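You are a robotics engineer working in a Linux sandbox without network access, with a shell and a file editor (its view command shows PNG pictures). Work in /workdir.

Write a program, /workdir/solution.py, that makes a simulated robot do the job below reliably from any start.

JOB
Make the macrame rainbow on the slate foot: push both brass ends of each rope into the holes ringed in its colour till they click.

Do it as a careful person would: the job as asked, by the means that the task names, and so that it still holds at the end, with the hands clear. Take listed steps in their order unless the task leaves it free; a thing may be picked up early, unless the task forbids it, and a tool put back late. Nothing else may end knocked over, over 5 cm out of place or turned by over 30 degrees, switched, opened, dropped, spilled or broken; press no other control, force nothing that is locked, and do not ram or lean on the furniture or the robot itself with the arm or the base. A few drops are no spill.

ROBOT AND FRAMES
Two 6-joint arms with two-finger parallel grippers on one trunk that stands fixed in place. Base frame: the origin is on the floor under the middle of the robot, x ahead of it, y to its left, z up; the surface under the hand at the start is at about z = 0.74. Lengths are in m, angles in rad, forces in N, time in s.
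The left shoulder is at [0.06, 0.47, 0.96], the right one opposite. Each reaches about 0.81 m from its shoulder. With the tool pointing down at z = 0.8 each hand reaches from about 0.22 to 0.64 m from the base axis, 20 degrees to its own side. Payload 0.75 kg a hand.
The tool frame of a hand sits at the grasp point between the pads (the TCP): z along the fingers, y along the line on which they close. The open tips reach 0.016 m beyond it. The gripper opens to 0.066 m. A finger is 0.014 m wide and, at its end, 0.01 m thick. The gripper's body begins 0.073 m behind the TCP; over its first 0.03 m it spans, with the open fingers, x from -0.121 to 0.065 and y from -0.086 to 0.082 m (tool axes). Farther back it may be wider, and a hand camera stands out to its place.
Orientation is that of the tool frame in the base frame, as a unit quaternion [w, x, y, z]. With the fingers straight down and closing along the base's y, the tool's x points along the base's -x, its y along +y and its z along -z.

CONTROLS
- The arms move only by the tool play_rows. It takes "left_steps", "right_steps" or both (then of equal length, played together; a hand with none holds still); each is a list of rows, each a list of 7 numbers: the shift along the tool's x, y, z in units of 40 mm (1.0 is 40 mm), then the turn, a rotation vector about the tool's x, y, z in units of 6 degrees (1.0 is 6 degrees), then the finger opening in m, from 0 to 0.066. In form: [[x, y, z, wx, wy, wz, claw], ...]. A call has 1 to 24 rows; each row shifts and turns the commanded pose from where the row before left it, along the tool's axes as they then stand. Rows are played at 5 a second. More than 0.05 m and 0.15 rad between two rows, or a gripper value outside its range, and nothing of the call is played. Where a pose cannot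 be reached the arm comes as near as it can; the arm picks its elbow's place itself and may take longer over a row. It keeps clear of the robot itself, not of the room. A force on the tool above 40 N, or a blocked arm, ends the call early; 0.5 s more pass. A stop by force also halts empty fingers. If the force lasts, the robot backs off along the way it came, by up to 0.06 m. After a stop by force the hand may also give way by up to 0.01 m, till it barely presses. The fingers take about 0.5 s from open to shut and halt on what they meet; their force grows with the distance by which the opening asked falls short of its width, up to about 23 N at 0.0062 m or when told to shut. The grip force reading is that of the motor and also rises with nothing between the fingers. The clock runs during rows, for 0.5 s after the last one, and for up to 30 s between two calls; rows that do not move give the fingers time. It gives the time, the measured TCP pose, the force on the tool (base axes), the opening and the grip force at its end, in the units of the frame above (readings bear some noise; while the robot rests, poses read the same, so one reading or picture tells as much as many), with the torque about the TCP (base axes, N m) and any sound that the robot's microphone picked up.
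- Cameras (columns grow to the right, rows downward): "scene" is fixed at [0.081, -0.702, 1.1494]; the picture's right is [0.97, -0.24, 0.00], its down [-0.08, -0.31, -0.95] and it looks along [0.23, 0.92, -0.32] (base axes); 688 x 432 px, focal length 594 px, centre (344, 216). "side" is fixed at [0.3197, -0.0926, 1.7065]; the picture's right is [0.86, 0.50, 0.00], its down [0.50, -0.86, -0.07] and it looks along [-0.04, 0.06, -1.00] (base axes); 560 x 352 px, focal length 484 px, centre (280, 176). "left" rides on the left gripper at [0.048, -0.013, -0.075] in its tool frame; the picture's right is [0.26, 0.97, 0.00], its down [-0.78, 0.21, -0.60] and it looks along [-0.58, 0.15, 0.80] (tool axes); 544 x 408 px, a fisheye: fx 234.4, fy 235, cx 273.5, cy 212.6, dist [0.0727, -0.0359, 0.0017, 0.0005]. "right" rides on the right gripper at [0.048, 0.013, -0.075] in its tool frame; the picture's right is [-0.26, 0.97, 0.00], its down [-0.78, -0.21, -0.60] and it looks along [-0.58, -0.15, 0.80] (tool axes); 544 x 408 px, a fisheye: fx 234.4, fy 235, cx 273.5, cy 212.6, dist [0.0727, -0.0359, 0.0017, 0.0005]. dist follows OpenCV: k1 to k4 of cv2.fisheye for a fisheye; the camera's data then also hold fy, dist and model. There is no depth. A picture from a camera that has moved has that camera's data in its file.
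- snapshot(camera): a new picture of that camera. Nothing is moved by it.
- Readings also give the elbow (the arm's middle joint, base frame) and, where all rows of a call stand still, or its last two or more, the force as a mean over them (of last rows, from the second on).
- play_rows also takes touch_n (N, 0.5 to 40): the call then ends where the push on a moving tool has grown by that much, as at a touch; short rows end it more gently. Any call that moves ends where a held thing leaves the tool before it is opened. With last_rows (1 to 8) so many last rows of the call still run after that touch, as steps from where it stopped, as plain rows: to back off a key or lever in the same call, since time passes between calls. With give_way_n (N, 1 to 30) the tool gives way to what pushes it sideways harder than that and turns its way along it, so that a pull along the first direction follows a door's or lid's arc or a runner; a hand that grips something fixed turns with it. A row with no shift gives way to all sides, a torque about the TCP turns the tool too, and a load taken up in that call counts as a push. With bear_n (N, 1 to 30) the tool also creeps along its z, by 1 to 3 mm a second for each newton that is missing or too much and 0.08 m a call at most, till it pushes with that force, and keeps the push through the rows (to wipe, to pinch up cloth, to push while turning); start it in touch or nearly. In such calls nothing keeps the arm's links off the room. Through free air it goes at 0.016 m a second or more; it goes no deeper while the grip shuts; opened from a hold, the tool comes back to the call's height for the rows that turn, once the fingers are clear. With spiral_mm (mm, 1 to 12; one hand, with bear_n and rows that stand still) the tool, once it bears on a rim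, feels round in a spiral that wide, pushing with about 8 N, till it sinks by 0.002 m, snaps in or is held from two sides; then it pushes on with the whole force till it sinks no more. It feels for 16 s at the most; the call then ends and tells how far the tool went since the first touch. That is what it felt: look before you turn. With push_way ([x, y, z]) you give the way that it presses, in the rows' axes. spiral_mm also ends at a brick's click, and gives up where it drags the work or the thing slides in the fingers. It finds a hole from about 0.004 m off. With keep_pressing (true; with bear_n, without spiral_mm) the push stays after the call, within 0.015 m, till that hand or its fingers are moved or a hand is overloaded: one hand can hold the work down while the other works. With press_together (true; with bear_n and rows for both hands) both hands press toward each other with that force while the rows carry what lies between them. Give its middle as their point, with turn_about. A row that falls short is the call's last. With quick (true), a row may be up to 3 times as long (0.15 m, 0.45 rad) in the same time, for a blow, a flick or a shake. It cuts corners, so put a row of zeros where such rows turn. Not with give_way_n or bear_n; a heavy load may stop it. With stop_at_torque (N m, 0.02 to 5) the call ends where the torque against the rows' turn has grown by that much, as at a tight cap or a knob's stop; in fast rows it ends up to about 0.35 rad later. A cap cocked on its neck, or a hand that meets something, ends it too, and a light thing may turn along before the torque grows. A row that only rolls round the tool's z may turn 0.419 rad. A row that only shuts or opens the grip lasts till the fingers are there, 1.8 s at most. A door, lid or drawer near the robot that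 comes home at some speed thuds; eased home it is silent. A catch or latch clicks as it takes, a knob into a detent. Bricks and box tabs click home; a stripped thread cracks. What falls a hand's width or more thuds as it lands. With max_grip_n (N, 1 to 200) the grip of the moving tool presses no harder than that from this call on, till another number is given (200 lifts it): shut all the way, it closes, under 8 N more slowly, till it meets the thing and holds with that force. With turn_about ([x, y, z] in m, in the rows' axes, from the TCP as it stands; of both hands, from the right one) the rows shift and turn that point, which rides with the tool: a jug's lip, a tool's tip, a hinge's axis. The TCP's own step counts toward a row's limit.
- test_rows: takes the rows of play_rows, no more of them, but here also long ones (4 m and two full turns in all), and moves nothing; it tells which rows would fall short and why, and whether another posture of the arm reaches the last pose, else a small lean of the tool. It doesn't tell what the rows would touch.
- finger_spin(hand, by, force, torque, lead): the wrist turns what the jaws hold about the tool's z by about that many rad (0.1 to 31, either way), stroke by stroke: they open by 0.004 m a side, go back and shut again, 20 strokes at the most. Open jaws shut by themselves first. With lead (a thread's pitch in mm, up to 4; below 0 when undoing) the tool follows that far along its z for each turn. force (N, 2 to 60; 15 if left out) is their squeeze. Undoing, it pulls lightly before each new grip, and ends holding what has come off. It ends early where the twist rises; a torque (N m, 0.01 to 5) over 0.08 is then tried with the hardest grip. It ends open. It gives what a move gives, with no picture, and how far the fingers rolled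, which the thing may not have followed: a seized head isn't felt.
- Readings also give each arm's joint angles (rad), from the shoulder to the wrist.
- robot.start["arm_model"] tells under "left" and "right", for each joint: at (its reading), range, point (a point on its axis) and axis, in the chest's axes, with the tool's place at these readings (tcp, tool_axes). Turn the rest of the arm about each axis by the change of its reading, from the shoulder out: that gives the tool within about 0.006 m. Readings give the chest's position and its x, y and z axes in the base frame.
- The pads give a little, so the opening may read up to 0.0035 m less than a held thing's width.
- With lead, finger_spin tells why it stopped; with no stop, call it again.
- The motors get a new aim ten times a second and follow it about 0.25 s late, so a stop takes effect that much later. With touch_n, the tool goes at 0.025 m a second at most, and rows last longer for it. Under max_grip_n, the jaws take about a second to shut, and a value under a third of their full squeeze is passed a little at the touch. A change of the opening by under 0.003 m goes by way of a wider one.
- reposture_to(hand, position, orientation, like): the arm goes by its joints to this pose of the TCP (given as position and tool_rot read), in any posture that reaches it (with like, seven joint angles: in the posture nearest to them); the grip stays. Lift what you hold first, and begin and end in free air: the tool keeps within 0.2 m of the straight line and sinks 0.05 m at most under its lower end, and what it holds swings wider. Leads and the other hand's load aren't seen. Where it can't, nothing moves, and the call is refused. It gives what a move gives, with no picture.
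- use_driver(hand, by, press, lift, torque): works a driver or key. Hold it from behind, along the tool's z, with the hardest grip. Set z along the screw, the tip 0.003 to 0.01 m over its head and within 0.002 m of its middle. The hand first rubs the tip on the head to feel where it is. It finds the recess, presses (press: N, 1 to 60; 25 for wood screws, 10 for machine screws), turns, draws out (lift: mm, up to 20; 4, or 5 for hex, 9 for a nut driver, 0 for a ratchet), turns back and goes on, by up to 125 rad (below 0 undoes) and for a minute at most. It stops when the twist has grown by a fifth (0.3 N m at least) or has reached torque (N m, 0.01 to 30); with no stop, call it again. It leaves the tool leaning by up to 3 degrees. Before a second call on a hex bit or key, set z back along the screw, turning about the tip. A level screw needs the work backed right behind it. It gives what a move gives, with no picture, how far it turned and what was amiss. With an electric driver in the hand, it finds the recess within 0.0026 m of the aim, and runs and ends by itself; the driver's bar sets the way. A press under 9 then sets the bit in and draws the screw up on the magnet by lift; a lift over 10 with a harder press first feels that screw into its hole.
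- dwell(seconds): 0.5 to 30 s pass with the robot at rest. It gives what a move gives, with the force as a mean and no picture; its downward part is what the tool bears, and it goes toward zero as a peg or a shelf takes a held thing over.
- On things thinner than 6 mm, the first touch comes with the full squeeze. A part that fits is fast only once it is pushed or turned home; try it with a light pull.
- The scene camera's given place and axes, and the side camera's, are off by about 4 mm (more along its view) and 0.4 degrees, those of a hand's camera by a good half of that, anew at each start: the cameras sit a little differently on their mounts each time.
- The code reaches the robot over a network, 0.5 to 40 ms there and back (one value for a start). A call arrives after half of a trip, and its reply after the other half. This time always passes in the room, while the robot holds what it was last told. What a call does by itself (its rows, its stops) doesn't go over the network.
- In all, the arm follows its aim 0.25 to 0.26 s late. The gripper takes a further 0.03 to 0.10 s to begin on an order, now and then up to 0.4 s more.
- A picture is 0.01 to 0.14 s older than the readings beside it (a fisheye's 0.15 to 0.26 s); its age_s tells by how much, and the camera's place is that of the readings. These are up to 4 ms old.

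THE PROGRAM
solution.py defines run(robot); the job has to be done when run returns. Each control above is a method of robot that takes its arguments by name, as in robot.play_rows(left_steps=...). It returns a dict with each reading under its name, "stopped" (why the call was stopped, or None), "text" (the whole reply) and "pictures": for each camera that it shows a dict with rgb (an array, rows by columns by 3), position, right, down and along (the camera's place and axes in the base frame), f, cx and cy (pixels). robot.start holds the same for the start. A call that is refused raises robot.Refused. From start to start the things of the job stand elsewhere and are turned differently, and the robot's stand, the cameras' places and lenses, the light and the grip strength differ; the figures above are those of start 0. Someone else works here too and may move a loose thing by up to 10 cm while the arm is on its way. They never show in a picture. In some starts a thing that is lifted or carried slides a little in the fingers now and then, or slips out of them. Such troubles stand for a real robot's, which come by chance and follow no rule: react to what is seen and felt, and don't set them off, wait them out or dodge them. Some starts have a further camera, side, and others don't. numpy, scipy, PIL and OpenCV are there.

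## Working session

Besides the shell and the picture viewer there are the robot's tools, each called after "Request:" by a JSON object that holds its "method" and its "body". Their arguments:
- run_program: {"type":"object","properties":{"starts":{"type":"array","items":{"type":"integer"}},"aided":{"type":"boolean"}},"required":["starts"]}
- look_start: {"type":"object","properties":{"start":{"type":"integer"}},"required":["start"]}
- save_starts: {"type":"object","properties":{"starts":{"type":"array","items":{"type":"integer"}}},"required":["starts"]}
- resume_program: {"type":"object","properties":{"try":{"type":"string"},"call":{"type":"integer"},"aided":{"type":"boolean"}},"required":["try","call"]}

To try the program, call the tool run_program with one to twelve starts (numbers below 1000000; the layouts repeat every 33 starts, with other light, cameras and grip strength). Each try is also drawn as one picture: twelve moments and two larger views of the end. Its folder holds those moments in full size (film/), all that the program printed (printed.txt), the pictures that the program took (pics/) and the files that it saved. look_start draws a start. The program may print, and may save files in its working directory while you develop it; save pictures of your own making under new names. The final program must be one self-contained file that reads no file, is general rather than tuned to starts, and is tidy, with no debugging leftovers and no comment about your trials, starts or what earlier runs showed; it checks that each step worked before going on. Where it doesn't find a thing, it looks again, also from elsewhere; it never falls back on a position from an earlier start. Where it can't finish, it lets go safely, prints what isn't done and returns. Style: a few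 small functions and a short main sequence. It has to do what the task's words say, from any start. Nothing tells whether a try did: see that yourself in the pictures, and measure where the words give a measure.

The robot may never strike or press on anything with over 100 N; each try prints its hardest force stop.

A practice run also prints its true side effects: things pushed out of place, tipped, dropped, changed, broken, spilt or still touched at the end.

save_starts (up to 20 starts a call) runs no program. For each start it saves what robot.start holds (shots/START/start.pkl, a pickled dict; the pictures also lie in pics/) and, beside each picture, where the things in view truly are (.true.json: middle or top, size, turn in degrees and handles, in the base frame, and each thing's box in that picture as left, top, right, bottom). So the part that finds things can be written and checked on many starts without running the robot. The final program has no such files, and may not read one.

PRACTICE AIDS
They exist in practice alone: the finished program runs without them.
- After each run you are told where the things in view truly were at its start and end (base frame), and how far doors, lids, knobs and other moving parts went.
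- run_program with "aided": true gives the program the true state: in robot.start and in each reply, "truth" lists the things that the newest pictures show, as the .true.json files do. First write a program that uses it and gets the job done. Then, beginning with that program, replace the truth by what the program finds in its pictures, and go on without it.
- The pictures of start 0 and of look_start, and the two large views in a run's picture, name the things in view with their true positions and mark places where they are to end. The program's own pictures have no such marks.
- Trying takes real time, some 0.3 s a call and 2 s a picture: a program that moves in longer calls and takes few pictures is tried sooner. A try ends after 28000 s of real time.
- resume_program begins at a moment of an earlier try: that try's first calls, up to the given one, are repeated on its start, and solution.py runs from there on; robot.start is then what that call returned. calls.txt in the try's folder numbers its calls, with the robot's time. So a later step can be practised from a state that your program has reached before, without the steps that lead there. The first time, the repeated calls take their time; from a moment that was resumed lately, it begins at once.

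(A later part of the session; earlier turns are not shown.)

```bash
cd /workdir; cat src/p2.py
```

```text
# ---------------------------------------------------------------- the plugs

class Plug:
    def __init__(self, centre, axis, colour=None, score=0):
        self.centre, self.axis, self.colour, self.score = centre, unit(axis), colour, score

    def seen_from(self, frame):
        return Plug(to_local(frame, self.centre), self.axis @ frame[:3, :3], self.colour, self.score)

    def carried_by(self, frame):
        return self.seen_from(np.linalg.inv(frame))

    def tip(self):
        return self.centre + PIN_TIP * self.axis

    def frame(self, sideways):
        x = unit(np.cross(sideways, self.axis))
        return pose(self.centre, np.column_stack([x, np.cross(self.axis, x), self.axis]))

    def distance(self, points, behind=FERRULE_HALF):
        """How far points lie from the plug's centre line."""
        along = np.clip((points - self.centre) @ self.axis, -behind, PIN_TIP)
        return np.linalg.norm(points - self.centre - along[:, None] * self.axis, axis=1)


# Test points on a plug's silhouette, in mm: place along the axis, place sideways, bulge of an end
# face seen obliquely, and the outward normal (along, sideways). Ferrule, shoulders, pin, tip.
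SILHOUETTE = np.array([(t, s * 7.5, 0, 0, s) for t in (-10, 0, 10) for s in (-1, 1)]
                      + [(13, s * 5.8, 4.8, 1, 0) for s in (-1, 1)]
                      + [(23, s * 3, 0, 0, s) for s in (-1, 1)] + [(24, 0, 0, 1, 0)])


def match_plugs(view, colour, centres, axes, margin):
    """For guessed plugs: how well they fit, with a rope of this colour behind, and how much this view counts."""
    ray = unit(centres - view.pose[:3, 3])
    cosine = np.sum(axes * ray, 1)[:, None]
    sine, along = np.sqrt(1 - cosine ** 2), unit(axes - cosine * ray)
    origin = view.pixels(centres)
    steps = np.stack([view.pixels(centres + 0.01 * way) - view.pixels(centres - 0.01 * way)
                      for way in (along, np.cross(ray, along))], 1) / 20

    def at(image, t, w):
        return sample(image, origin[:, None] + np.stack(np.broadcast_arrays(t, w), -1) @ steps)

    t, w, bulge, normal_t, normal_w = SILHOUETTE.T
    t = t * sine + bulge * abs(cosine) + 3 * (w == 0)
    inner, outer = (at(view.goldness, t + m * normal_t, w + m * normal_w) for m in (-margin - 0.5, margin))
    edges = np.clip((inner - outer) / (0.5 * (inner - view.wood_level) + 0.1), 0.03, 1)
    pin = np.prod(edges[:, 8:], 1) ** (1 / 3)
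    body = at(view.like["yellow"], np.array([-9, -9, 0, 0, 9, 9]) * sine, np.tile([-4, 4], 3)).mean(1)
    fit = np.sqrt(pin * body) * (0.5 * edges[:, :6].mean(1) + 0.25 * edges[:, 6:8].mean(1) + 0.25 * pin)
    behind = -13 * sine - 7.5 * abs(cosine) - np.array([1, 1, 4, 4]) - margin
    rope = at(view.like[colour], behind, np.tile([-2.5, 2.5], 2)).mean(1)
    nearness = 0.2 / np.linalg.norm(centres - view.pose[:3, 3], axis=1)
    return fit, rope, (nearness * sine[:, 0] * at(view.like["anything"], t, w).mean(1) ** 2) ** 2


def score_plugs(views, colour, centres, axes, margin):
    """The views' joint vote on guessed plugs, with a slight preference for those that lie on the table."""
    fits, ropes, counts = np.swapaxes([match_plugs(view, colour, centres, axes, margin) for view in views], 0, 1)
    fit, rope = (np.sum(values * counts, 0) / (counts.sum(0) + 0.1) for values in (fits, ropes))
    lowest = centres[:, 2] - np.maximum(FERRULE_RADIUS * np.hypot(*axes.T[:2]) + FERRULE_HALF * abs(axes[:, 2]),
                                        -PIN_TIP * axes[:, 2])
    lying = np.exp(-((lowest - TABLE) / 0.003) ** 2 - (axes[:, 2] / 0.1) ** 2)
    return (fit * np.minimum(0.5 + 0.5 * rope, 2 * rope) * (1 + 0.06 * lying)
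            - 30 * np.maximum(TABLE - 0.001 - lowest, 0))


def score_plug(views, plug):
    return score_plugs(views, plug.colour, plug.centre[None], plug.axis[None], 1.5)[0]


def refine_plug(views, plug, spread=0.003):
    """Improve a guess by drawing ever tighter clouds of guesses round the best ones."""
    random = np.random.default_rng(0)
    cloud = np.r_[plug.centre, plug.axis] + random.normal(size=(400, 6)) * np.repeat([spread, 0.15], 3)
    for margin in (2.5, 2.5, 2, 2, 1.5, 1.5, 1.5, 1.5):
        cloud[:, 3:] = unit(cloud[:, 3:])
        best = cloud[np.argsort(-score_plugs(views, plug.colour, cloud[:, :3], cloud[:, 3:], margin))[:40]]
        cloud = random.multivariate_normal(best.mean(0), 1.5 * np.cov(best.T), 400)
    plug = Plug(best[:, :3].mean(0), best[:, 3:].mean(0), plug.colour)
    plug.score = score_plug(views, plug)
    return plug


def guess_plugs(views, colour):
    """Many rough guesses: golden places with a short golden stub on one side and the rope on the other."""
    cells = grid(np.arange(0.12, 0.68, 0.004), np.arange(-0.55, 0.25, 0.004), TABLE + np.arange(0.0075, 0.13, 0.006))
    golden = seen = 0
    for view in views:
        pixels = view.pixels(cells)
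        golden = golden + sample(cv2.blur(view.like["yellow"], (5, 5)), pixels)
        seen = seen + sample(view.like["anything"], pixels)
    cells = cells[(golden > 1.2) & (golden > 0.55 * seen)]
    number = np.arange(200)
    rise, angle = (number + 0.5) / 140 - 1, number * np.pi * (3 - np.sqrt(5))
    ways = np.c_[np.sqrt(1 - rise ** 2) * np.cos(angle), np.sqrt(1 - rise ** 2) * np.sin(angle), rise]
    hint = np.zeros((len(cells), len(ways)))
    for view in views:
        body, pin, beyond = (view.shows("yellow", cells[:, None] + t * ways) for t in (-0.006, 0.019, 0.034))
        hint += body * pin * (1 - beyond) * view.shows(colour, cells[:, None] - 0.022 * ways)
    cell, way = np.unravel_index(np.argsort(-hint, axis=None)[:30000], hint.shape)
    return cells[cell], ways[way]


def find_plugs(views, colour, least=0.5):
    """The plugs of one rope whose bare pins these views show, the surest first."""
    centres, axes = guess_plugs(views, colour)
    scores = score_plugs(views, colour, centres, axes, 3)
    plugs = []
    while len(scores) and scores.max() > 0.6 * least and len(plugs) < 12:
        best = scores.argmax()
        plugs.append(refine_plug(views, Plug(centres[best], axes[best], colour)))
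        scores[(np.linalg.norm(centres - centres[best], axis=1) < 0.014) & (axes @ axes[best] > 0.5)] = 0
    found = []
    for plug in sorted(plugs, key=lambda p: -p.score):
        if plug.score > least and all(np.linalg.norm(plug.centre - p.centre) > 0.014 for p in found):
            found.append(plug)
    return found


def plug_outline(plug):
    """The outline of a plug given in the camera's frame, seen from about its side."""
    side = unit(np.cross(plug.axis, plug.centre))
    near = np.cross(plug.axis, side)
    rows = []
    # Rims: place along the axis, radius, the end they face, and the angles at which they show.
    for t, radius, end, angles in ((PIN_TIP, 0.0018, 1, (-40, -15, 15, 40)),
                                   (FERRULE_HALF, 0.0068, 1, (-66, -56, -46, -38, 38, 46, 56, 66)),
                                   (-FERRULE_HALF, 0.0068, -1, (-75, -66, 66, 75))):
        middle = plug.centre + t * plug.axis
        bulge = end * np.sign(plug.axis @ middle) * near
        rows += [[middle + radius * (np.cos(a) * bulge + np.sin(a) * side), np.cos(a) * side - np.sin(a) * bulge,
                  -end * plug.axis] for a in np.radians(angles)]
    for radius, places in ((FERRULE_RADIUS, np.linspace(-0.0115, 0.0115, 20)), (PIN_RADIUS, np.linspace(0.016, 0.024, 5))):
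        rows += [[plug.centre + t * plug.axis + s * radius * side, plug.axis, -s * side] for t in places for s in (-1, 1)]
    points, along, inward = np.swapaxes(rows, 0, 1)
    return np.array([points, points + 1e-4 * along, points + 1e-3 * inward])


def measure_held(view, seat, guess, slides=(0, -0.004, 0.004)):
    """The plug between the fingers, in the tool frame; its score is the share of its outline that fits."""
    def moved(x):
        return Plug(guess.centre * (1, 0, 1) + x[:3], turn((x[3], x[4], 0)) @ (guess.axis * (1, 0, 1)), guess.colour)

    materials = np.full(plug_outline(guess).shape[1], "brass")
    prior = np.diag(np.array([0.002, 0.0005, 0.002, 0.03, 0.12]) ** 2)
    options = []
    for slide, pitch in grid(slides, [0, -0.14, 0.14]):
        start = np.r_[slide * guess.axis, 0, pitch]
        x, _, fits = fit_outline(view, lambda x: plug_outline(moved(start + x).seen_from(seat)), materials, prior, 8)
        options.append((fits.mean(), start + x))
    best = max(share for share, _ in options)
    plug = moved(np.median([x for share, x in options if share > best - 0.03], 0))
    plug.score = best
    return plug
```

```bash
cd /workdir; cat src/p3.py
```

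```text
# ---------------------------------------------------------------- keeping clear

def box_points(low, high):
    return grid(*(np.linspace(a, b, int((b - a) / 0.016) + 2) for a, b in zip(low, high)))


# The gripper's rail, camera, bracket and wrist motor, in the tool frame.
HAND_BODY = np.vstack([box_points(*box) for box in (
    ((-0.038, -0.08, -0.108), (0.028, 0.08, -0.073)), ((0.042, 0.002, -0.1), (0.065, 0.024, -0.08)),
    ((-0.121, -0.025, -0.135), (-0.06, 0.025, -0.09)), ((-0.04, -0.04, -0.23), (0.04, 0.04, -0.13)))])
CARD_SIZE = (0.049, 0.1, 0.126)  # half width, half length, height
SIGHT_LINE = unit(np.array([-0.12, -0.12, 1]))


def box_distance(points, half):
    beyond = abs(points) - half
    return np.linalg.norm(np.maximum(beyond, 0), axis=1) + np.minimum(beyond.max(1), 0)


def hand_points(opening):
    return np.vstack([finger_points(opening, -1), finger_points(opening, 1), HAND_BODY])


def find_card(views):
    """The pose of the folded card: its roof looks white, and the table shows all round it."""
    up, along, side = grid([0.06, 0.3, 0.55, 0.8], np.linspace(-0.094, 0.094, 5), [-1, 1]).T
    roof = np.c_[side * (1 - up) * (CARD_SIZE[0] - 0.003), along, up * CARD_SIZE[2]]
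    skirt = np.vstack([grid([-0.06, 0.06], [-0.09, -0.03, 0.03, 0.09], [0]), grid([-0.04, 0.04], [-0.11, 0.11], [0])])
    places = grid(np.arange(0.25, 0.68, 0.006), np.arange(-0.45, 0.45, 0.006), [TABLE])
    places = places[sum(view.shows("white", places + 0.02 * Z) - view.shows("wood", places + 0.02 * Z)
                        for view in views) > 0.5]
    best = (0.6, None)
    for yaw in np.radians(np.arange(-45, 46, 5)) if len(places) else ():
        axes = turn(Z * yaw)
        white, seen = (sum(view.shows(material, places[:, None] + roof @ axes.T) for view in views).sum(1)
                       for material in ("white", "anything"))
        table = np.max([view.shows("wood", places[:, None] + skirt @ axes.T) for view in views], 0).mean(1)
        match = white / (seen + 10) + 0.5 * table
        if match.max() > best[0]:
            best = (match.max(), pose(places[match.argmax()], axes))
    return best[1]


def find_ropes(views):
    """The places over the table that most views show as rope or brass, by colour; brass counts as yellow."""
    cells = grid(np.arange(0.14, 0.66, 0.004), np.arange(-0.5, 0.22, 0.004), TABLE + np.arange(0.006, 0.17, 0.005))
    votes = np.zeros((len(cells), 4), np.float32)
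    for view in views:
        pixels = view.pixels(cells)
        votes += np.column_stack([sample(view.like[material], pixels) for material in (*HOLE_OFFSET, "anything")])
        keep = votes[:, 3] - votes[:, :3].sum(1) < 1.5
        cells, votes = cells[keep], votes[keep]
    solid = votes[:, :3].sum(1) > np.maximum(0.72 * votes[:, 3], 1.5)
    return {colour: flattened(cells[solid & (votes[:, :3].argmax(1) == k)]) for k, colour in enumerate(HOLE_OFFSET)}


def flattened(cells):
    """Views from above make a lying rope look tall; drop the places just over it."""
    height = cells[:, 2] - TABLE
    lying = cKDTree(np.vstack([cells[height < 0.008, :2], np.zeros(2)]))
    return cells[(height < 0.013) | (height > 0.06) | (lying.query(cells[:, :2])[0] > 0.013)]


def curl(plug, cells):
    """Follow a lying rope from a plug. Positive if it turns left, or if the rest of it lies to the left."""
    cells = np.vstack([cells, [plug.centre] * 5]) @ (1, 1j, 0)
    path, ways = [plug.centre @ (1, 1j, 0)], [-unit(plug.axis * (1, 1, 0)) @ (1, 1j, 0)]
    turns, turned = np.linspace(-0.8, 0.8, 17), 0
    while len(path) < 25 and abs(turned) < 2.8:
        ahead = path[-1] + ways[-1] * np.exp(1j * turns) * np.array([[0.01], [0.02], [0.03]])
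        off_rope = np.minimum(np.sort(abs(ahead[..., None] - cells))[..., :5].mean(-1), 0.01).sum(0)
        best = np.argmin(off_rope + 0.006 * abs(turns))
        path, ways, turned = path + [ahead[0, best]], ways + [ways[-1] * np.exp(1j * turns[best])], turned + turns[best]
    offsets = (cells[:, None] - path[:12]) / ways[:12]
    leftward = offsets[np.arange(len(cells)), abs(offsets).argmin(1)].imag
    return turned / 2.8 * (abs(turned) > 2) + np.sign(leftward[abs(leftward) > 0.015]).sum() / (np.sum(abs(leftward) > 0.015) + 20)


class Room:
    """What the hand has to keep clear of: table, platform, foot, card and the plugs already seated."""

    def __init__(self, calibration):
        self.calibration, self.card = calibration, None
        self.seated = {colour: set() for colour in HOLE_OFFSET}

    def hole(self, colour, side):
        return to_world(self.calibration.foot(), side * HOLE_OFFSET[colour] * Y)

    def gaps(self, points):
        """Distances of points from the table, and from everything else."""
        on_foot = to_local(self.calibration.foot(), points)
        gaps = [box_distance(on_foot + FOOT_HALF[2] * Z, FOOT_HALF), box_distance(points - PLATFORM, PLATFORM_HALF)]
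        if self.card is not None:
            x, y, z = abs(to_local(self.card, points)).T
            roof = (x * CARD_SIZE[2] + (z - CARD_SIZE[2]) * CARD_SIZE[0]) / np.hypot(CARD_SIZE[0], CARD_SIZE[2])
            gaps.append(np.max([roof, y - CARD_SIZE[1], z - CARD_SIZE[2]], 0) - 0.008)
        for colour, sides in self.seated.items():
            for side in sides:
                x, y, z = (on_foot - side * HOLE_OFFSET[colour] * Y).T
                gaps.append(np.hypot(np.hypot(x, y), np.maximum(z - 0.035, 0)) - FERRULE_RADIUS)
        return points[:, 2] - TABLE, np.min(gaps, 0)

    def on_open_table(self, cells, height):
        return cells[(cells[:, 2] < TABLE + height) & (self.gaps(cells)[1] > 0.005)]

    def lying_part(self, cells):
        """The largest connected part of a rope's places that lies on the open table."""
        cells = self.on_open_table(cells, 0.013)
        if len(cells) < 20:
            raise Trouble("it was not found on the table")
        labels = fclusterdata(cells, 0.009, "distance")
        return cells[labels == np.bincount(labels).argmax()]

    def clearance(self, tools, opening):
        points = hand_points(opening)
        return min(np.min(self.gaps(to_world(tool, points))) for tool in tools)

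    def from_arches(self, points, ends=1):
        """How far points stay out of the space that the arches take up, once so many ends are seated."""
        if sum(map(len, self.seated.values())) < ends:
            return 1
        return box_distance(to_local(self.calibration.foot(), points), np.array([0.02, 0.1, 0.14])).min()

    def leeway(self, tool, opening):
        points = to_world(tool, hand_points(opening))
        return min(np.min(self.gaps(points)), self.from_arches(points))


# ---------------------------------------------------------------- the arm

class Trouble(Exception):
    """A step did not work; the hand lets go and the plug is tried afresh."""


def quaternion(tool):
    return np.roll(Rotation.from_matrix(tool[:3, :3]).as_quat(), 1).tolist()


def shifted(tool, shift):
    return pose(tool[:3, 3] + shift, tool[:3, :3])


def rows_between(start, end, opening, step=0.02):
    """Rows for play_rows that lead straight from one commanded pose to another."""
    shift, rotation = np.split(twist_between(start, end), 2)
    count = int(max(np.linalg.norm(shift) / step, np.linalg.norm(rotation) / 0.1)) + 1
    return [[*(shift @ turn(rotation * k / count) / count / 0.04), *(np.degrees(rotation) / count / 6), opening]
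            for k in range(count)]


def strides(start, end, longest):
    return np.linspace(start, end, int(np.abs(end - start).max() / longest) + 2)[1:]


def joint_stops(start, end, longest=1.2):
    """Strides between two postures. None ends with the wrist straight, where the posture would be ambiguous."""
    stops = strides(start, end, longest)
    stops[:, 4] = np.copysign(np.maximum(abs(stops[:, 4]), 0.12), stops[:, 4])
    return stops


def park_left_hand(robot):
    w, *xyz = robot.start["left_tool_rot"]
    start = pose(robot.start["left_position"], Rotation.from_quat([*xyz, w]).as_matrix())
    rows = rows_between(start, pose((0.3, 0.45, 1.1), start[:3, :3]), WIDE_OPEN, 0.035)
    robot.play_rows(left_steps=np.array(rows).tolist())


class Arm:
    """The right arm. Poses are true ones; commands and readings pass through the calibration.

    Each joint trails its command by its sag, and by its friction in the way it last moved.
    """
    FRICTION = np.array([4, 11, 7.5, 3, 3, 4.5]) / 1000
    NEAR_ENOUGH = np.array([0.7, 0.8, 1, 2, 2, 4]) / 1000

    def __init__(self, robot):
        self.robot, self.opening, self.clicked = robot, WIDE_OPEN, False
        self.read(robot.start)
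        picture = robot.start["pictures"]["right"]
        axes = Rotation.from_matrix(np.column_stack([picture[way] for way in ("right", "down", "along")]))
        self.calibration = Calibration(np.linalg.solve(forward(self.q), pose(picture["position"], axes.as_matrix())))
        self.room = Room(self.calibration)
        self.command, self.sag, self.strain, self.friction = self.q, np.zeros(6), np.zeros(6), self.FRICTION

    def read(self, reply):
        """Take in a reply. The position is read more finely than the joints, so it refines them."""
        q = np.delete(reply["right_joint angles"], 2)
        jacobian = slopes(lambda at: forward(at)[:3, 3], q)
        self.q = q + np.linalg.pinv(jacobian) @ (reply["right_position"] - forward(q)[:3, 3])
        self.width, self.force = reply["right_opening"], np.array(reply["right_ft_force"])
        self.clicked |= "snap" in str(reply.get("heard"))
        return reply

    @property
    def tool(self):
        return self.calibration.hand(self.q)

    @property
    def wrist(self):
        return 1 if self.q[4] > 0 else -1

    def joints(self, tool):
        q = self.calibration.joints_for(tool, self.wrist)
        if q is None:
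            raise Trouble("out of reach")
        return q

    def look(self):
        reply = self.robot.snapshot(camera="right")
        self.calibration.moved_to(self.q)
        view = View(reply["pictures"]["right"], self.tool, self.calibration.seat(), max(self.width, 0))
        if self.width > WIDE_OPEN - 0.001 and not self.calibration.seat_known():
            self.calibration.sight_fingers(view)
        self.calibration.track_foot(view)
        return view

    def aim(self, q):
        self.strain = np.clip(self.strain + (q - self.command) / self.friction, -1, 1)
        self.command = q

    def play(self, stops=(), still=2, step=0.02, **options):
        """Lead the command straight through these joint angles, then rest."""
        rows = []
        for q in stops:
            rows += rows_between(forward(self.command), forward(q), self.opening, step)
            self.aim(q)
        rows += [[0, 0, 0, 0, 0, 0, self.opening]] * still
        for first in range(0, len(rows), 24):
            reply = self.robot.play_rows(right_steps=np.array(rows[first:first + 24], float).tolist(), **options)
            if self.read(reply)["stopped"] or "out of reach" in reply["text"]:
                self.relax()
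                raise Trouble("the arm fell short: " + (reply["stopped"] or "out of reach"))

    def set_joints(self, q):
        tool = forward(q)
        reply = self.robot.reposture_to(hand="right", position=tool[:3, 3].tolist(), orientation=quaternion(tool),
                                        like=np.insert(q, 2, 0).tolist())
        self.aim(q)
        return self.read(reply)

    def relax(self):
        """Put the command where the arm is, which takes all load off the hand."""
        self.set_joints(self.q + self.sag)
        self.strain = np.zeros(6)

    def follow(self, path):
        """Pass through these joint angles in free air; by rows where a move by the joints is refused."""
        for goal in path:
            goal = goal + self.sag + np.sign(goal - self.q) * self.friction
            for q in joint_stops(self.command, goal):
                try:
                    stopped = self.set_joints(q)["stopped"]
                except self.robot.Refused:
                    stopped = self.play(strides(self.command, q, 0.07), step=0.04)
                if stopped or np.abs(self.q - q).max() > 0.3:
                    self.relax()
                    raise Trouble("the arm fell short: " + (stopped or "it took another posture"))
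        self.play(still=1)
        self.sag = self.command - self.q - self.strain * self.friction

    def grip(self, opening):
        self.opening = opening
        self.play(still=3)

    def glide(self, tool, step=0.02):
        """Move straight to a pose. Joints that turn back are first led across their friction."""
        miss = self.joints(tool) - self.q
        moving = abs(miss) > self.NEAR_ENOUGH
        taut = self.command + moving * (np.sign(miss) - self.strain) * self.friction
        self.play([taut, taut + moving * miss], step=step)

    def settle(self, tool, tolerance=0.0006):
        """Close in on a pose in free air, learning the friction from the joints that turn back."""
        for attempt in range(7):
            before = self.strain
            self.glide(tool, 0.008)
            if attempt:
                short = (self.joints(tool) - self.q) * (self.strain - before) / 2
                self.friction = np.clip(self.friction + 0.3 * short, 0.5 * self.FRICTION, 1.7 * self.FRICTION)
            if np.linalg.norm(self.tool[:3, 3] - tool[:3, 3]) < tolerance:
                return

    def swing(self, tool, wrist, least_height=0):
        """Go to a pose by the joints: directly if the way is clear, else up, over and down."""
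        goal = self.calibration.joints_for(tool, wrist) if wrist else None
        if goal is None:
            raise Trouble("out of reach")
        for room, inward, height in grid([0.027, 0.012], [0, 0.06], np.maximum([0, 0.95, 1.0, 1.06], least_height)):
            stops = [self.q, self.raised(self.q, height, inward), self.raised(goal, height), goal]
            if all(q is not None for q in stops) and self.path_is_clear(stops, room):
                return self.follow([q for q, after in zip(stops[1:], stops[2:])
                                    if min(np.abs(q - after).max(), np.abs(q - self.q).max()) > 0.02] + [goal])
        raise Trouble("no clear way for the hand")

    def raised(self, q, height, inward=0):
        """This posture lifted to a height, drawn towards the shoulder and tilted as far as reach needs; or None."""
        tool = self.calibration.hand(q)
        lift, way = max(height - tool[2, 3], 0) * Z, unit((SHOULDER - tool[:3, 3]) * (1, 1, 0))
        for distance in np.arange(inward, 0.2, 0.02):
            goal = shifted(tool, lift + distance * way)
            lifted = self.calibration.joints_for(goal, np.sign(q[4]))
            if lifted is None or np.abs(lifted - q).max() > 1.5:
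                lifted = self.calibration.bring(q, np.zeros(3), goal[:3, 3])
            if lifted is not None:
                return lifted
        return None

    def rise(self, height):
        q = self.raised(self.q, height)
        if q is None:
            raise Trouble("out of reach")
        self.follow([q])

    def path_is_clear(self, stops, room):
        for first, second in zip(stops, stops[1:]):
            way = [first, *joint_stops(first, second)]
            way = np.vstack([first, *(strides(*pair, 0.06) for pair in zip(way, way[1:]))])
            gaps = np.array([self.room.leeway(self.calibration.hand(q), self.width) for q in way])
            if gaps.min() < min(gaps[0], gaps[-1], room) - 0.002:
                return False
        return True

    def choose_wrist(self, tools, wrists=(1, -1)):
        """The wrist's bend that reaches all these poses well, preferably the present one; or None."""
        options = []
        for wrist in wrists:
            path = [self.calibration.joints_for(tool, wrist) for tool in tools]
            reached = all(q is not None and abs(q[4]) > 0.25 and within_limits(q) for q in path)
            if reached and np.ptp(path, axis=0).max() < 1.2:
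                options.append((np.abs(path[0] - self.q).max() + 1.5 * (wrist != self.wrist) - 0.5 * wrist, wrist))
        return min(options)[1] if options else None

    def view_of(self, target, heading, tilt, distance):
        """Look at a place, leaning towards the shoulder as far as reach needs; None if the hand cannot get there."""
        for lean, back in grid(np.arange(0, 0.8, 0.1), [0, 0.05]):
            axes = turn(lean * unit(np.cross(target - SHOULDER, Z))) @ leaning(np.radians(heading), np.radians(tilt))
            tool = pose(target - axes @ (self.calibration.mount[:3, 3] + (distance + back) * SIGHT_LINE), axes)
            wrist = self.choose_wrist([tool])
            if wrist and self.room.leeway(tool, self.opening) > 0.03:
                self.swing(tool, wrist)
                return self.look()
        return None

    def views_of(self, target, sights):
        views = [self.view_of(np.asarray(target), *sight) for sight in sights]
        return [view for view in views if view]
```

```bash
cd /workdir; cat src/p4.py
```

```text
# ---------------------------------------------------------------- planning

HELD_OPENING, RELEASE_OPENING, APPROACH = 0.015, 0.019, 0.06
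Grasp = collections.namedtuple("Grasp", "cost plug tool opening wrist")


def ideal_hold(angle):
    """A plug in the tool frame, gripped behind the ferrule's middle, its pin at an angle to the fingers."""
    axis = np.array([np.sin(angle), 0, np.cos(angle)])
    return Plug(np.array([0.002, 0, 0.01]) + 0.0025 * axis, axis)


def holding(plug, sideways, held):
    """The tool pose that puts the held plug in another's place, the fingers closing along `sideways`."""
    return plug.frame(sideways) @ np.linalg.inv(held.frame(Y))


def drawn_back(tool, distance=APPROACH):
    return tool @ pose(-distance * Z)


def over_hole(hole, heading, held, height):
    return holding(Plug(hole + (height + PIN_TIP) * Z, -Z), turn(Z * heading) @ Y, held)


def headings(arm, hole, held):
    """The directions from which the hand can put the held plug in a hole, the best first."""
    options = []
    for off_square in np.radians(np.arange(-40, 41, 4)):
        heading = arm.calibration.x[-1] + off_square
        tools = [over_hole(hole, heading, held, height) for height in (-0.014, 0.02)]
        if arm.choose_wrist(tools):
            gap = arm.room.clearance(tools, HELD_OPENING)
            stretch = np.linalg.norm(to_world(tools[0], -HAND * Z) - SHOULDER)
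            if gap > 0.0005:
                options.append((abs(off_square) + 200 * max(0.004 - gap, 0) + 30 * max(stretch - 0.575, 0), heading))
    return [heading for _, heading in sorted(options)]


def grasps(arm, plug, ropes, angles):
    """Ways to grip a plug, the best first: deep, with room for the hand, and with no rope under the fingers."""
    cells = np.vstack([*ropes.values(), np.zeros(3)])
    others = cKDTree(cells[plug.distance(cells, 0.03) > 0.0115])
    across = plug.frame(unit(np.cross(plug.axis, (0.1, 0.2, 1))))[:3, :3]
    options = []
    for opening, fear in ((RELEASE_OPENING, 60), (0.029, 300)):  # narrow fingers wedge a neighbour aside
        fingers = np.vstack([finger_points(opening, side) for side in (-1, 1)])
        for angle, roll in np.radians(grid(angles, np.arange(0, 360, 5))):
            tool = holding(plug, across @ (np.cos(roll), np.sin(roll), 0), ideal_hold(angle))
            shallow = max(TABLE + 0.0005 - to_world(tool, fingers)[:, 2].min(), 0) / max(-tool[2, 2], 0.15)
            way_in = [drawn_back(tool, shallow + back) for back in (0, 0.015, 0.035, APPROACH)]
            if tool[2, 2] > -0.15 or shallow > 0.0045 or not (wrist := arm.choose_wrist(way_in)):
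                continue
            tips, body = (np.vstack([to_world(t, points) for t in way_in]) for points in (fingers, HAND_BODY))
            gap = min(arm.room.gaps(tips)[1].min(), np.min(arm.room.gaps(body)) - 0.006)
            if gap > 0.001:
                on_tips, on_body = (np.maximum(0.005 - others.query(points, distance_upper_bound=0.01)[0], 0)
                                    for points in (tips, body))
                cost = (200 * shallow + 150 * max(0.008 - gap, 0) + fear * (on_tips.max() + on_tips.sum() / 50)
                        + 60 * on_body.max() + 80 * max(-arm.room.from_arches(body, 2), 0)
                        + np.radians(max(angles)) - angle + 30 * (0.029 - opening))
                options.append(Grasp(cost, plug, way_in[0], opening, wrist))
    return sorted(options, key=lambda grasp: grasp.cost)


def leash_path(arm, start, end, held, rise):
    """Joint angles between two postures that lead the held plug on a level line and turn it little, or None."""
    path = [start, *joint_stops(start, end, 0.3)]
    places = np.linspace(*(to_world(arm.calibration.hand(q), held.centre) for q in (start, end)), len(path))
    places[:, 2] = places[:, 2].max() + rise
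    path = [arm.calibration.bring(q, held.centre, place) for q, place in zip(path, places)]
    if any(q is None for q in path):
        return None
    tools = [arm.calibration.hand(q) for q in path]
    turns = [np.linalg.norm(twist_between(*pair)[3:]) for pair in [(tools[0], tools[-1]), *zip(tools, tools[1:])]]
    return path if sum(turns[1:]) < turns[0] + 0.7 and arm.room.clearance(tools, HELD_OPENING) > 0.002 else None


def plan_leash(arm, start, held):
    """For a plug whose rope is already fast: the way to its hole and the heading there, or None."""
    hole = arm.room.hole(held.colour, -min(arm.room.seated[held.colour]))
    for heading in headings(arm, hole, held)[:5]:
        tools = [over_hole(hole, heading, held, height) for height in (0.012, -0.014)]
        ends = [arm.calibration.joints_for(tools[0], wrist) for wrist in (1, -1) if arm.choose_wrist(tools, [wrist])]
        for end in sorted(ends, key=lambda q: np.abs(q - start).max()):
            for rise in (0.008, 0.025, 0.05):
                if (path := leash_path(arm, start, end, held, rise)) is not None:
                    return path, heading
    return None


def plan_grasp(arm, plugs, ropes):
    """The best grasp of any of these plugs, or None; a second end must also get to its hole."""
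    options = [grasp for plug in plugs for grasp in grasps(arm, plug, ropes, (46, 54, 62))[:20]]
    for grasp in sorted(options, key=lambda grasp: grasp.cost - 3 * grasp.plug.score):
        if not arm.room.seated[grasp.plug.colour]:
            return grasp
        for wrist in (grasp.wrist, -grasp.wrist):
            if arm.choose_wrist([drawn_back(grasp.tool), grasp.tool], [wrist]) and plan_leash(
                    arm, arm.calibration.joints_for(grasp.tool, wrist), grasp.plug.seen_from(grasp.tool)):
                return grasp._replace(wrist=wrist)
    return None


def first_that_drags(arm, options, shift):
    """The first of these grasps from which the hand can rise by the shift's z and then make it, with that shift."""
    for grasp in options:
        way = [shifted(grasp.tool, shift * (share, share, 1)) for share in np.linspace(0, 1, 8)]
        wrist = arm.choose_wrist([drawn_back(grasp.tool), *way, drawn_back(way[-1])])
        if wrist and arm.room.clearance(way, grasp.opening) > 0.004:
            return grasp._replace(wrist=wrist), shift
    return None


def plan_rehang(arm, plugs, ropes):
    """Where to grip a rope that is fast at one end, and how to shift its other end to the front of the foot."""
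    for plug in plugs:
        pieces = [Plug(plug.centre - back * plug.axis, plug.axis) for back in (0, 0.03, 0.045)]
        options = [grasp for piece in pieces for grasp in grasps(arm, piece, ropes, (30, 50, 70, 90, 110))[:8]]
        shift = to_world(arm.calibration.foot(), -(0.03 + HOLE_OFFSET[plug.colour] / 2) * X) - plug.centre
        shift[2] = max(FOOT_TOP - plug.tip()[2], 0) + 0.008
        if drag := first_that_drags(arm, sorted(options, key=lambda grasp: grasp.cost), shift):
            return drag
    return None


def rope_pieces(cells):
    """Short pieces of a rope on the table, each facing both ways, in the form of plugs."""
    pieces = []
    for near in sorted(cKDTree(cells).query_ball_point(cells, 0.015), key=len, reverse=True):
        centre = np.r_[cells[near, :2].mean(0), TABLE + FERRULE_RADIUS]
        if len(near) > 20 and all(np.linalg.norm(centre - piece.centre) > 0.025 for piece in pieces):
            axis = np.r_[np.linalg.svd(cells[near, :2] - centre[:2])[2][0], 0]
            pieces += [Plug(centre, axis), Plug(centre, -axis)]
    return pieces


def plan_drag(arm, colour, plugs, ropes):
    """Where to grip a lying rope and how to shift it into the open, or None.

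    The shift goes partly sideways and the grip leads it, which draws the two ends apart.
    """
    lying = arm.room.lying_part(ropes[colour])
    whole = np.vstack([lying[::10], *(plug.tip() for plug in plugs)])
    sideways = np.r_[np.linalg.svd(lying[:, :2] - lying[:, :2].mean(0), full_matrices=False)[2][1], 0]
    cells = np.vstack(list(ropes.values()))
    others = cKDTree(np.vstack([cells[cKDTree(whole).query(cells)[0] > 0.018], np.zeros(3)]))

    def crowding(shift):
        way = [whole + share * shift for share in (0, 0.25, 0.5, 0.75, 1)]
        gaps = [arm.room.gaps(points)[1].min() for points in way]
        apart = np.array([others.query(points)[0] for points in way])
        outside = np.maximum((0.3, -0.42) - way[-1].min(0)[:2], 0) + np.maximum(way[-1].max(0)[:2] - (0.44, 0.08), 0)
        return (0.15 * np.linalg.norm(shift) + outside.sum() + max(0.04 - abs(shift @ sideways), 0)
                + max(0.05 - gaps[-1], 0) + 5 * max(min(gaps[0], 0.02) - min(gaps), 0)
                + 3 * max(0.04 - apart[-1].min(), 0) + np.mean(apart[1:] < 0.015))

    shifts = grid(np.arange(-0.2, 0.21, 0.02), np.arange(-0.32, 0.3, 0.02), [0])
    pieces = rope_pieces(lying) + [Plug(plug.centre, -plug.axis) for plug in plugs]
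    options = [grasp for piece in pieces for grasp in grasps(arm, piece, ropes, (55, 90))[:2]]
    for shift in sorted(shifts[np.linalg.norm(shifts, axis=1) > 0.045], key=crowding)[:10]:
        lead = 4 * unit(shift) + 10 * sideways * np.sign(shift @ sideways)
        options.sort(key=lambda grasp: grasp.cost - grasp.plug.centre @ lead)
        if drag := first_that_drags(arm, options, shift + 0.008 * Z):
            return drag
    return None


# ---------------------------------------------------------------- the steps

# Ways to look at a rope: the hand's heading and tilt in degrees, and the camera's distance.
LYING_SIGHTS = ((60, 20, 0.24), (0, -18, 0.24), (70, -25, 0.24))
STANDING_SIGHTS = ((40, 40, 0.24), (0, 0, 0.3), (-15, 40, 0.24), (10, 60, 0.22))


def survey_foot(arm):
    """Find the foot and the card beside it."""
    views = []
    for x, y, heading, tilt in ((0.48, -0.08, 0, 12), (0.48, -0.2, 10, 25), (0.5, 0.05, 30, 30), (0.4, -0.1, 0, 0)):
        views += arm.views_of((x, y, TABLE), [(heading, tilt, 0.33)])
        if arm.calibration.foot_known():
            beside = to_world(arm.calibration.foot(), 0.16 * Y - 0.03 * X)
            arm.room.card = find_card(views + arm.views_of(beside, [(20, 20, 0.3), (90, 20, 0.3)]))
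            return
    raise Trouble("the foot was not found")


def survey_rope(arm, colour, attempt):
    """Views that show where a rope's loose ends are, roughly, and that place; it varies with the attempt."""
    if arm.room.seated[colour]:
        front, along = ((1, 0.3), (0.4, -1), (0.4, 1.2))[attempt % 3]
        return [], to_world(arm.calibration.foot(), HOLE_OFFSET[colour] * (along * min(arm.room.seated[colour]) * Y - front * X))
    x = (0.28, 0.33, 0.25)[attempt % 3]
    views = [view for y in (-0.05, -0.2, -0.35) for view in arm.views_of((x, y, TABLE), [(0, 0, 0.38)])]
    return views, np.mean(arm.room.lying_part(find_ropes(views)[colour]), 0)


def loose_ends(room, views, colour):
    plugs = [plug for plug in find_plugs(views, colour, 0.3 if room.seated[colour] else 0.5)
             if np.all(room.gaps(np.array([plug.centre, plug.tip()]))[1] > (0.003, -0.004))]
    return [plug for plug in plugs if plug.score > plugs[0].score - 0.15][:2 - len(room.seated[colour])]


def find_ends(arm, colour, attempt):
    """A rope's loose ends and the views that show them; doubtful ones are looked at from closer by."""
    views, target = survey_rope(arm, colour, attempt)
    sights = np.array(STANDING_SIGHTS if arm.room.seated[colour] else LYING_SIGHTS) + ((0, 25, -20)[attempt % 3], 0, 0)
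    views += arm.views_of(target, sights)
    plugs = loose_ends(arm.room, views, colour)
    if plugs and plugs[0].score < 0.75:
        views += arm.views_of(np.mean([plug.centre for plug in plugs], 0), sights[-2:] + (20, 0, -0.05))
        plugs = loose_ends(arm.room, views, colour)
    return plugs, views


def close_on(arm, tool, opening):
    """Move in along the fingers, which may just meet the table, and shut them."""
    arm.opening, arm.clicked = opening, False
    arm.settle(drawn_back(tool, 0.022), 0.0015)
    arm.glide(tool, 0.006)
    arm.relax()
    if np.linalg.norm(arm.tool[:3, 3] - tool[:3, 3]) > 0.007:
        raise Trouble("something is in the fingers' way")
    arm.grip(0)


def drag_clear(arm, grasp, shift):
    """Grip a rope, raise it a little and draw it to where its ends are easier to get at."""
    arm.swing(drawn_back(grasp.tool), grasp.wrist)
    close_on(arm, grasp.tool, grasp.opening)
    if arm.width < 0.006:
        raise Trouble("the fingers missed the rope")
    for step in (shift * Z, shift):
        arm.glide(shifted(grasp.tool, step), 0.01)
    let_go(arm)


def pick_up(arm, grasp, views):
    """Look at the plug once more from close by and grip it. Returns it in the tool frame."""
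    arm.swing(drawn_back(grasp.tool), grasp.wrist)
    close = arm.look()
    plug = refine_plug(views + [close], grasp.plug, 0.002)
    if score_plug([close], plug) < 0.45 or np.linalg.norm(plug.centre - grasp.plug.centre) > 0.006:
        raise Trouble("the plug is not where it was seen")
    tool = holding(plug, grasp.tool[:3, 1], grasp.plug.seen_from(grasp.tool))
    tool[2, 3] += max(TABLE + 0.0005 - to_world(tool, hand_points(grasp.opening))[:, 2].min(), 0)
    close_on(arm, tool, grasp.opening)
    if not 0.0125 < arm.width < 0.0165:
        raise Trouble("the fingers did not close on the ferrule")
    return check_hold(arm, plug.seen_from(arm.tool))


def check_hold(arm, held):
    """Look, and measure the plug between the fingers anew."""
    view = arm.look()
    if arm.width < 0.0125:
        raise Trouble("the plug slipped out of the fingers")
    seen = measure_held(view, arm.calibration.seat(), held)
    if seen.score < 0.4:
        slid = measure_held(view, arm.calibration.seat(), held, (-0.02, -0.015, -0.01, 0.009))
        seen = slid if slid.score > 0.5 else seen
    return seen


def hanging_side(arm, held):
    """Let a short rope hang in front of the foot and see to which side it arches, 1 for the left."""
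    hanging = over_hole(to_world(arm.calibration.foot(), -0.1 * X), arm.calibration.x[-1], held, 0.18)
    arm.swing(hanging, arm.choose_wrist([hanging]), least_height=1.0)
    view = arm.look()
    beside = grid([0], np.linspace(0.02, 0.08, 30), np.linspace(-0.06, 0.06, 30)) @ arm.calibration.foot()[:3, :3].T
    places = {side: to_world(arm.tool, held.centre) + side * beside for side in (1, -1)}
    return max(places, key=lambda side: np.sum([view.shows(m, places[side]) for m in (held.colour, "yellow")]))


def plan_landing(arm, hole, heading, held, side):
    """How to let a hanging rope down in front of its hole: the joint angles from above down to there."""
    offset, axes, options = HOLE_OFFSET[held.colour], arm.calibration.foot()[:3, :3], []
    for share, aside, wrist in grid([1, 0.8, 0.6, 0.4], np.arange(0, 0.1, 0.02), [1, -1]):
        front = hole - axes @ (share * (0.05 + offset), side * aside, 0)
        down = [over_hole(front, heading, held, height) for height in np.linspace(0.04 + 2 * offset, 0.02, 5)]
        way_in = strides(down[-1], over_hole(hole, heading, held, 0.008), 0.02)
        path = [arm.calibration.joints_for(tool, wrist) for tool in down]
        if all(q is not None for q in path) and arm.choose_wrist([down[-1], way_in[-1]], [wrist]):
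            tight = max(0.008 - arm.room.clearance([*down, *way_in[:-1]], HELD_OPENING), 0)
            travel = np.abs(np.diff([arm.q, *path], axis=0)).max(1) @ (0.3, 1, 1, 1, 1)
            options.append((30 * tight + 0.15 * (1 - share) + aside + 0.01 * travel, path))
    return min(options, key=lambda option: option[0])[1] if options else None


def carry_first(arm, held, side):
    """Bring a plug upright to its hole, low from the front, so that the other end trails in front of the foot."""
    for heading in headings(arm, arm.room.hole(held.colour, side), held):
        if path := plan_landing(arm, arm.room.hole(held.colour, side), heading, held, side):
            break
    else:
        raise Trouble("the hole is out of reach")
    arm.swing(arm.calibration.hand(path[0]), np.sign(path[0][4]), least_height=arm.tool[2, 3])
    arm.follow(path[1:])
    held = check_hold(arm, held)
    hole = arm.room.hole(held.colour, side)
    front = (to_world(arm.tool, held.tip()) - hole) * (1, 1, 0)
    for share in (0.7, 0):
        arm.glide(over_hole(hole + share * front, heading, held, 0.008), 0.012)
    return heading


def carry_second(arm, held):
    plan = plan_leash(arm, arm.q, held)
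    if plan is None:
        raise Trouble("no way to the hole")
    arm.follow(plan[0])
    return plan[1]


def pin_depth(arm, held):
    return FOOT_TOP - to_world(arm.tool, held.tip())[2]


def enter_hole(arm, held, side, heading, probe):
    """Hover over the hole, a little beyond or short of it by `probe`, and lower the pin gently."""
    for look in range(5):
        goal = over_hole(arm.room.hole(held.colour, side) + probe * turn(Z * heading) @ X, heading, held, 0.003)
        miss = to_world(arm.tool, held.tip()) - to_world(goal, held.tip())
        if look == 4 or np.linalg.norm(miss * (1, 1, 0.4)) < 0.0012:
            break
        arm.settle(goal)
        held = steadied(held, check_hold(arm, held))
    for depth in (0.003, 0.006, 0.009, 0.009):
        arm.glide(shifted(goal, -depth * Z), 0.003)
    return held


def steadied(held, seen):
    """The mean of two measurements of the held plug, unless it has slid between them."""
    if abs((seen.tip() - held.tip()) @ X) > 0.002:
        return seen
    return Plug((held.centre + seen.centre) / 2, held.axis + seen.axis, held.colour, seen.score)


def press(arm, held):
    """Press the pin down till it clicks, rocking it if it sticks."""
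    for rock in (0, 5, -10, 10, -5):
        rows = [[0, 0, 0, 0, rock / 6 / 8 * (k < 8), 0, 0] for k in range(24)]
        arm.read(arm.robot.play_rows(right_steps=rows, bear_n=20, give_way_n=1, push_way=(-arm.tool[2, :3]).tolist(),
                                     turn_about=held.tip().tolist()))
        if arm.clicked:
            break
    arm.calibration.doubt_foot(0.002)


def resists_pull(arm):
    arm.relax()
    pulled = shifted(arm.tool, 0.007 * Z)
    arm.glide(pulled, 0.004)
    short = pulled[2, 3] - arm.tool[2, 3]
    arm.relax()
    return short > 0.0035


def push_home(arm, held, side, heading):
    """Put the pin in its hole and press till it clicks and holds; where it misses, try a little to either side."""
    for probe in (-0.001, -0.0035, 0.0015, -0.001, -0.006, 0.004):
        if arm.room.clearance([over_hole(arm.room.hole(held.colour, side), heading, held, -0.014)], HELD_OPENING) < -0.001:
            raise Trouble("the plug has slid too far between the fingers")
        arm.clicked = False
        held = enter_hole(arm, held, side, heading, probe)
        if pin_depth(arm, held) > 0.003:
            press(arm, held)
        if arm.clicked:
            arm.room.seated[held.colour].add(side)
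            if resists_pull(arm):
                return let_go(arm)
            arm.room.seated[held.colour].remove(side)
        arm.relax()
        for _ in range(2):
            arm.glide(shifted(arm.tool, (min(pin_depth(arm, held), 0.014) + 0.007) * Z), 0.004)
        held = check_hold(arm, held)
    raise Trouble("the pin did not go home")


def let_go(arm):
    """Open a little, back away, and open wide."""
    arm.grip(min(max(RELEASE_OPENING, arm.width + 0.004, arm.opening), WIDE_OPEN))
    arm.glide(drawn_back(arm.tool, 0.035), 0.008)
    arm.glide(shifted(drawn_back(arm.tool, 0.05), 0.02 * Z))
    arm.grip(WIDE_OPEN)


def set_down(arm):
    """Lower what the hand holds to the table, clear of the foot."""
    points = np.vstack([hand_points(RELEASE_OPENING), ideal_hold(np.radians(54)).tip()])
    for back in np.arange(0, 0.15, 0.02):
        above_table = shifted(arm.tool, -back * arm.calibration.foot()[:3, 0])
        drop = arm.room.gaps(to_world(above_table, points))[0].min() - 0.008
        if drop < 0.01 or all(arm.room.gaps(to_world(above_table, points) - share * drop * Z)[1].min() > 0.008
                              for share in (0, 0.5, 1)):
            break
    if drop >= 0.01:
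        for tool in (shifted(arm.tool, 0.015 * Z), shifted(above_table, 0.015 * Z), shifted(above_table, -drop * Z)):
            arm.glide(tool, 0.01)


def recover(arm):
    """After a step went wrong: take the load off the hand, put down what it holds and let go."""
    for step in (Arm.relax, set_down, let_go, let_go):
        if arm.opening < WIDE_OPEN and (step is not set_down or arm.opening < 0.006 < arm.width and not arm.clicked):
            with contextlib.suppress(Trouble, arm.robot.Refused):
                step(arm)


def choose_grasp(arm, colour, attempt):
    """A grasp of a loose end, with the views and the ropes; a rope whose ends are hard to get at is shifted first."""
    fast = bool(arm.room.seated[colour])
    for good_enough in (3.5, np.inf) if fast else (0.6 if attempt % 3 else 1.5, 2, np.inf):
        plugs, views = find_ends(arm, colour, attempt)
        ropes = find_ropes(views)
        grasp = plan_grasp(arm, plugs, ropes)
        if grasp and grasp.cost < good_enough or good_enough == np.inf:
            break
        drag = plan_rehang(arm, plugs, ropes) if fast else plan_drag(arm, colour, plugs, ropes)
        if drag is None:
            break
        drag_clear(arm, *drag)
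    if grasp is None:
        raise Trouble("no loose end can be gripped")
    return grasp, views, ropes


def plug_one_end(arm, colour, attempt):
    grasp, views, ropes = choose_grasp(arm, colour, attempt)
    held = pick_up(arm, grasp, views)
    if arm.room.seated[colour]:
        side, heading = -min(arm.room.seated[colour]), carry_second(arm, held)
    else:
        arm.glide(shifted(arm.tool, 0.04 * Z), 0.01)
        held = check_hold(arm, held)
        # The rope must arch towards its other hole. The long red one flops when it hangs, but lay as it arches.
        if colour == "red":
            side = -1 if curl(grasp.plug, arm.room.on_open_table(ropes[colour], 0.03)) > 0 else 1
            arm.rise(1.0)
        else:
            side = -hanging_side(arm, held)
        heading = carry_first(arm, held, side)
    push_home(arm, check_hold(arm, held), side, heading)


def inspect(arm):
    """Look at the rainbow, and strike off any end whose rope does not rise from its hole."""
    views = arm.views_of(arm.calibration.foot()[:3, 3], [(20, 45, 0.26), (-10, 45, 0.26)])
    for colour, sides in arm.room.seated.items():
        for side in list(sides):
            rising = arm.room.hole(colour, side) + grid([0], [-0.003, 0, 0.003], [0.031, 0.035, 0.039])
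            if views and max(view.shows(colour, rising).mean() for view in views) < 0.3:
                sides.remove(side)
                raise Trouble(f"an end of the {colour} rope has come out")


def run(robot):
    park_left_hand(robot)
    arm = Arm(robot)
    arm.look()
    failures = collections.Counter()
    while jobs := [(c, len(sides)) for c, sides in arm.room.seated.items() if len(sides) < 2 and failures[c, len(sides)] < 12]:
        colour = jobs[0][0]
        try:
            if arm.room.card is None:
                survey_foot(arm)
            plug_one_end(arm, colour, failures[jobs[0]])
            if len(arm.room.seated[colour]) == 2:
                inspect(arm)
        except (Trouble, robot.Refused) as trouble:
            print(f"{colour} rope: {trouble}")
            failures[jobs[0]] += 1
            recover(arm)
    for colour, sides in arm.room.seated.items():
        if len(sides) < 2:
            print(f"Not done: {2 - len(sides)} end(s) of the {colour} rope are not plugged in.")
```

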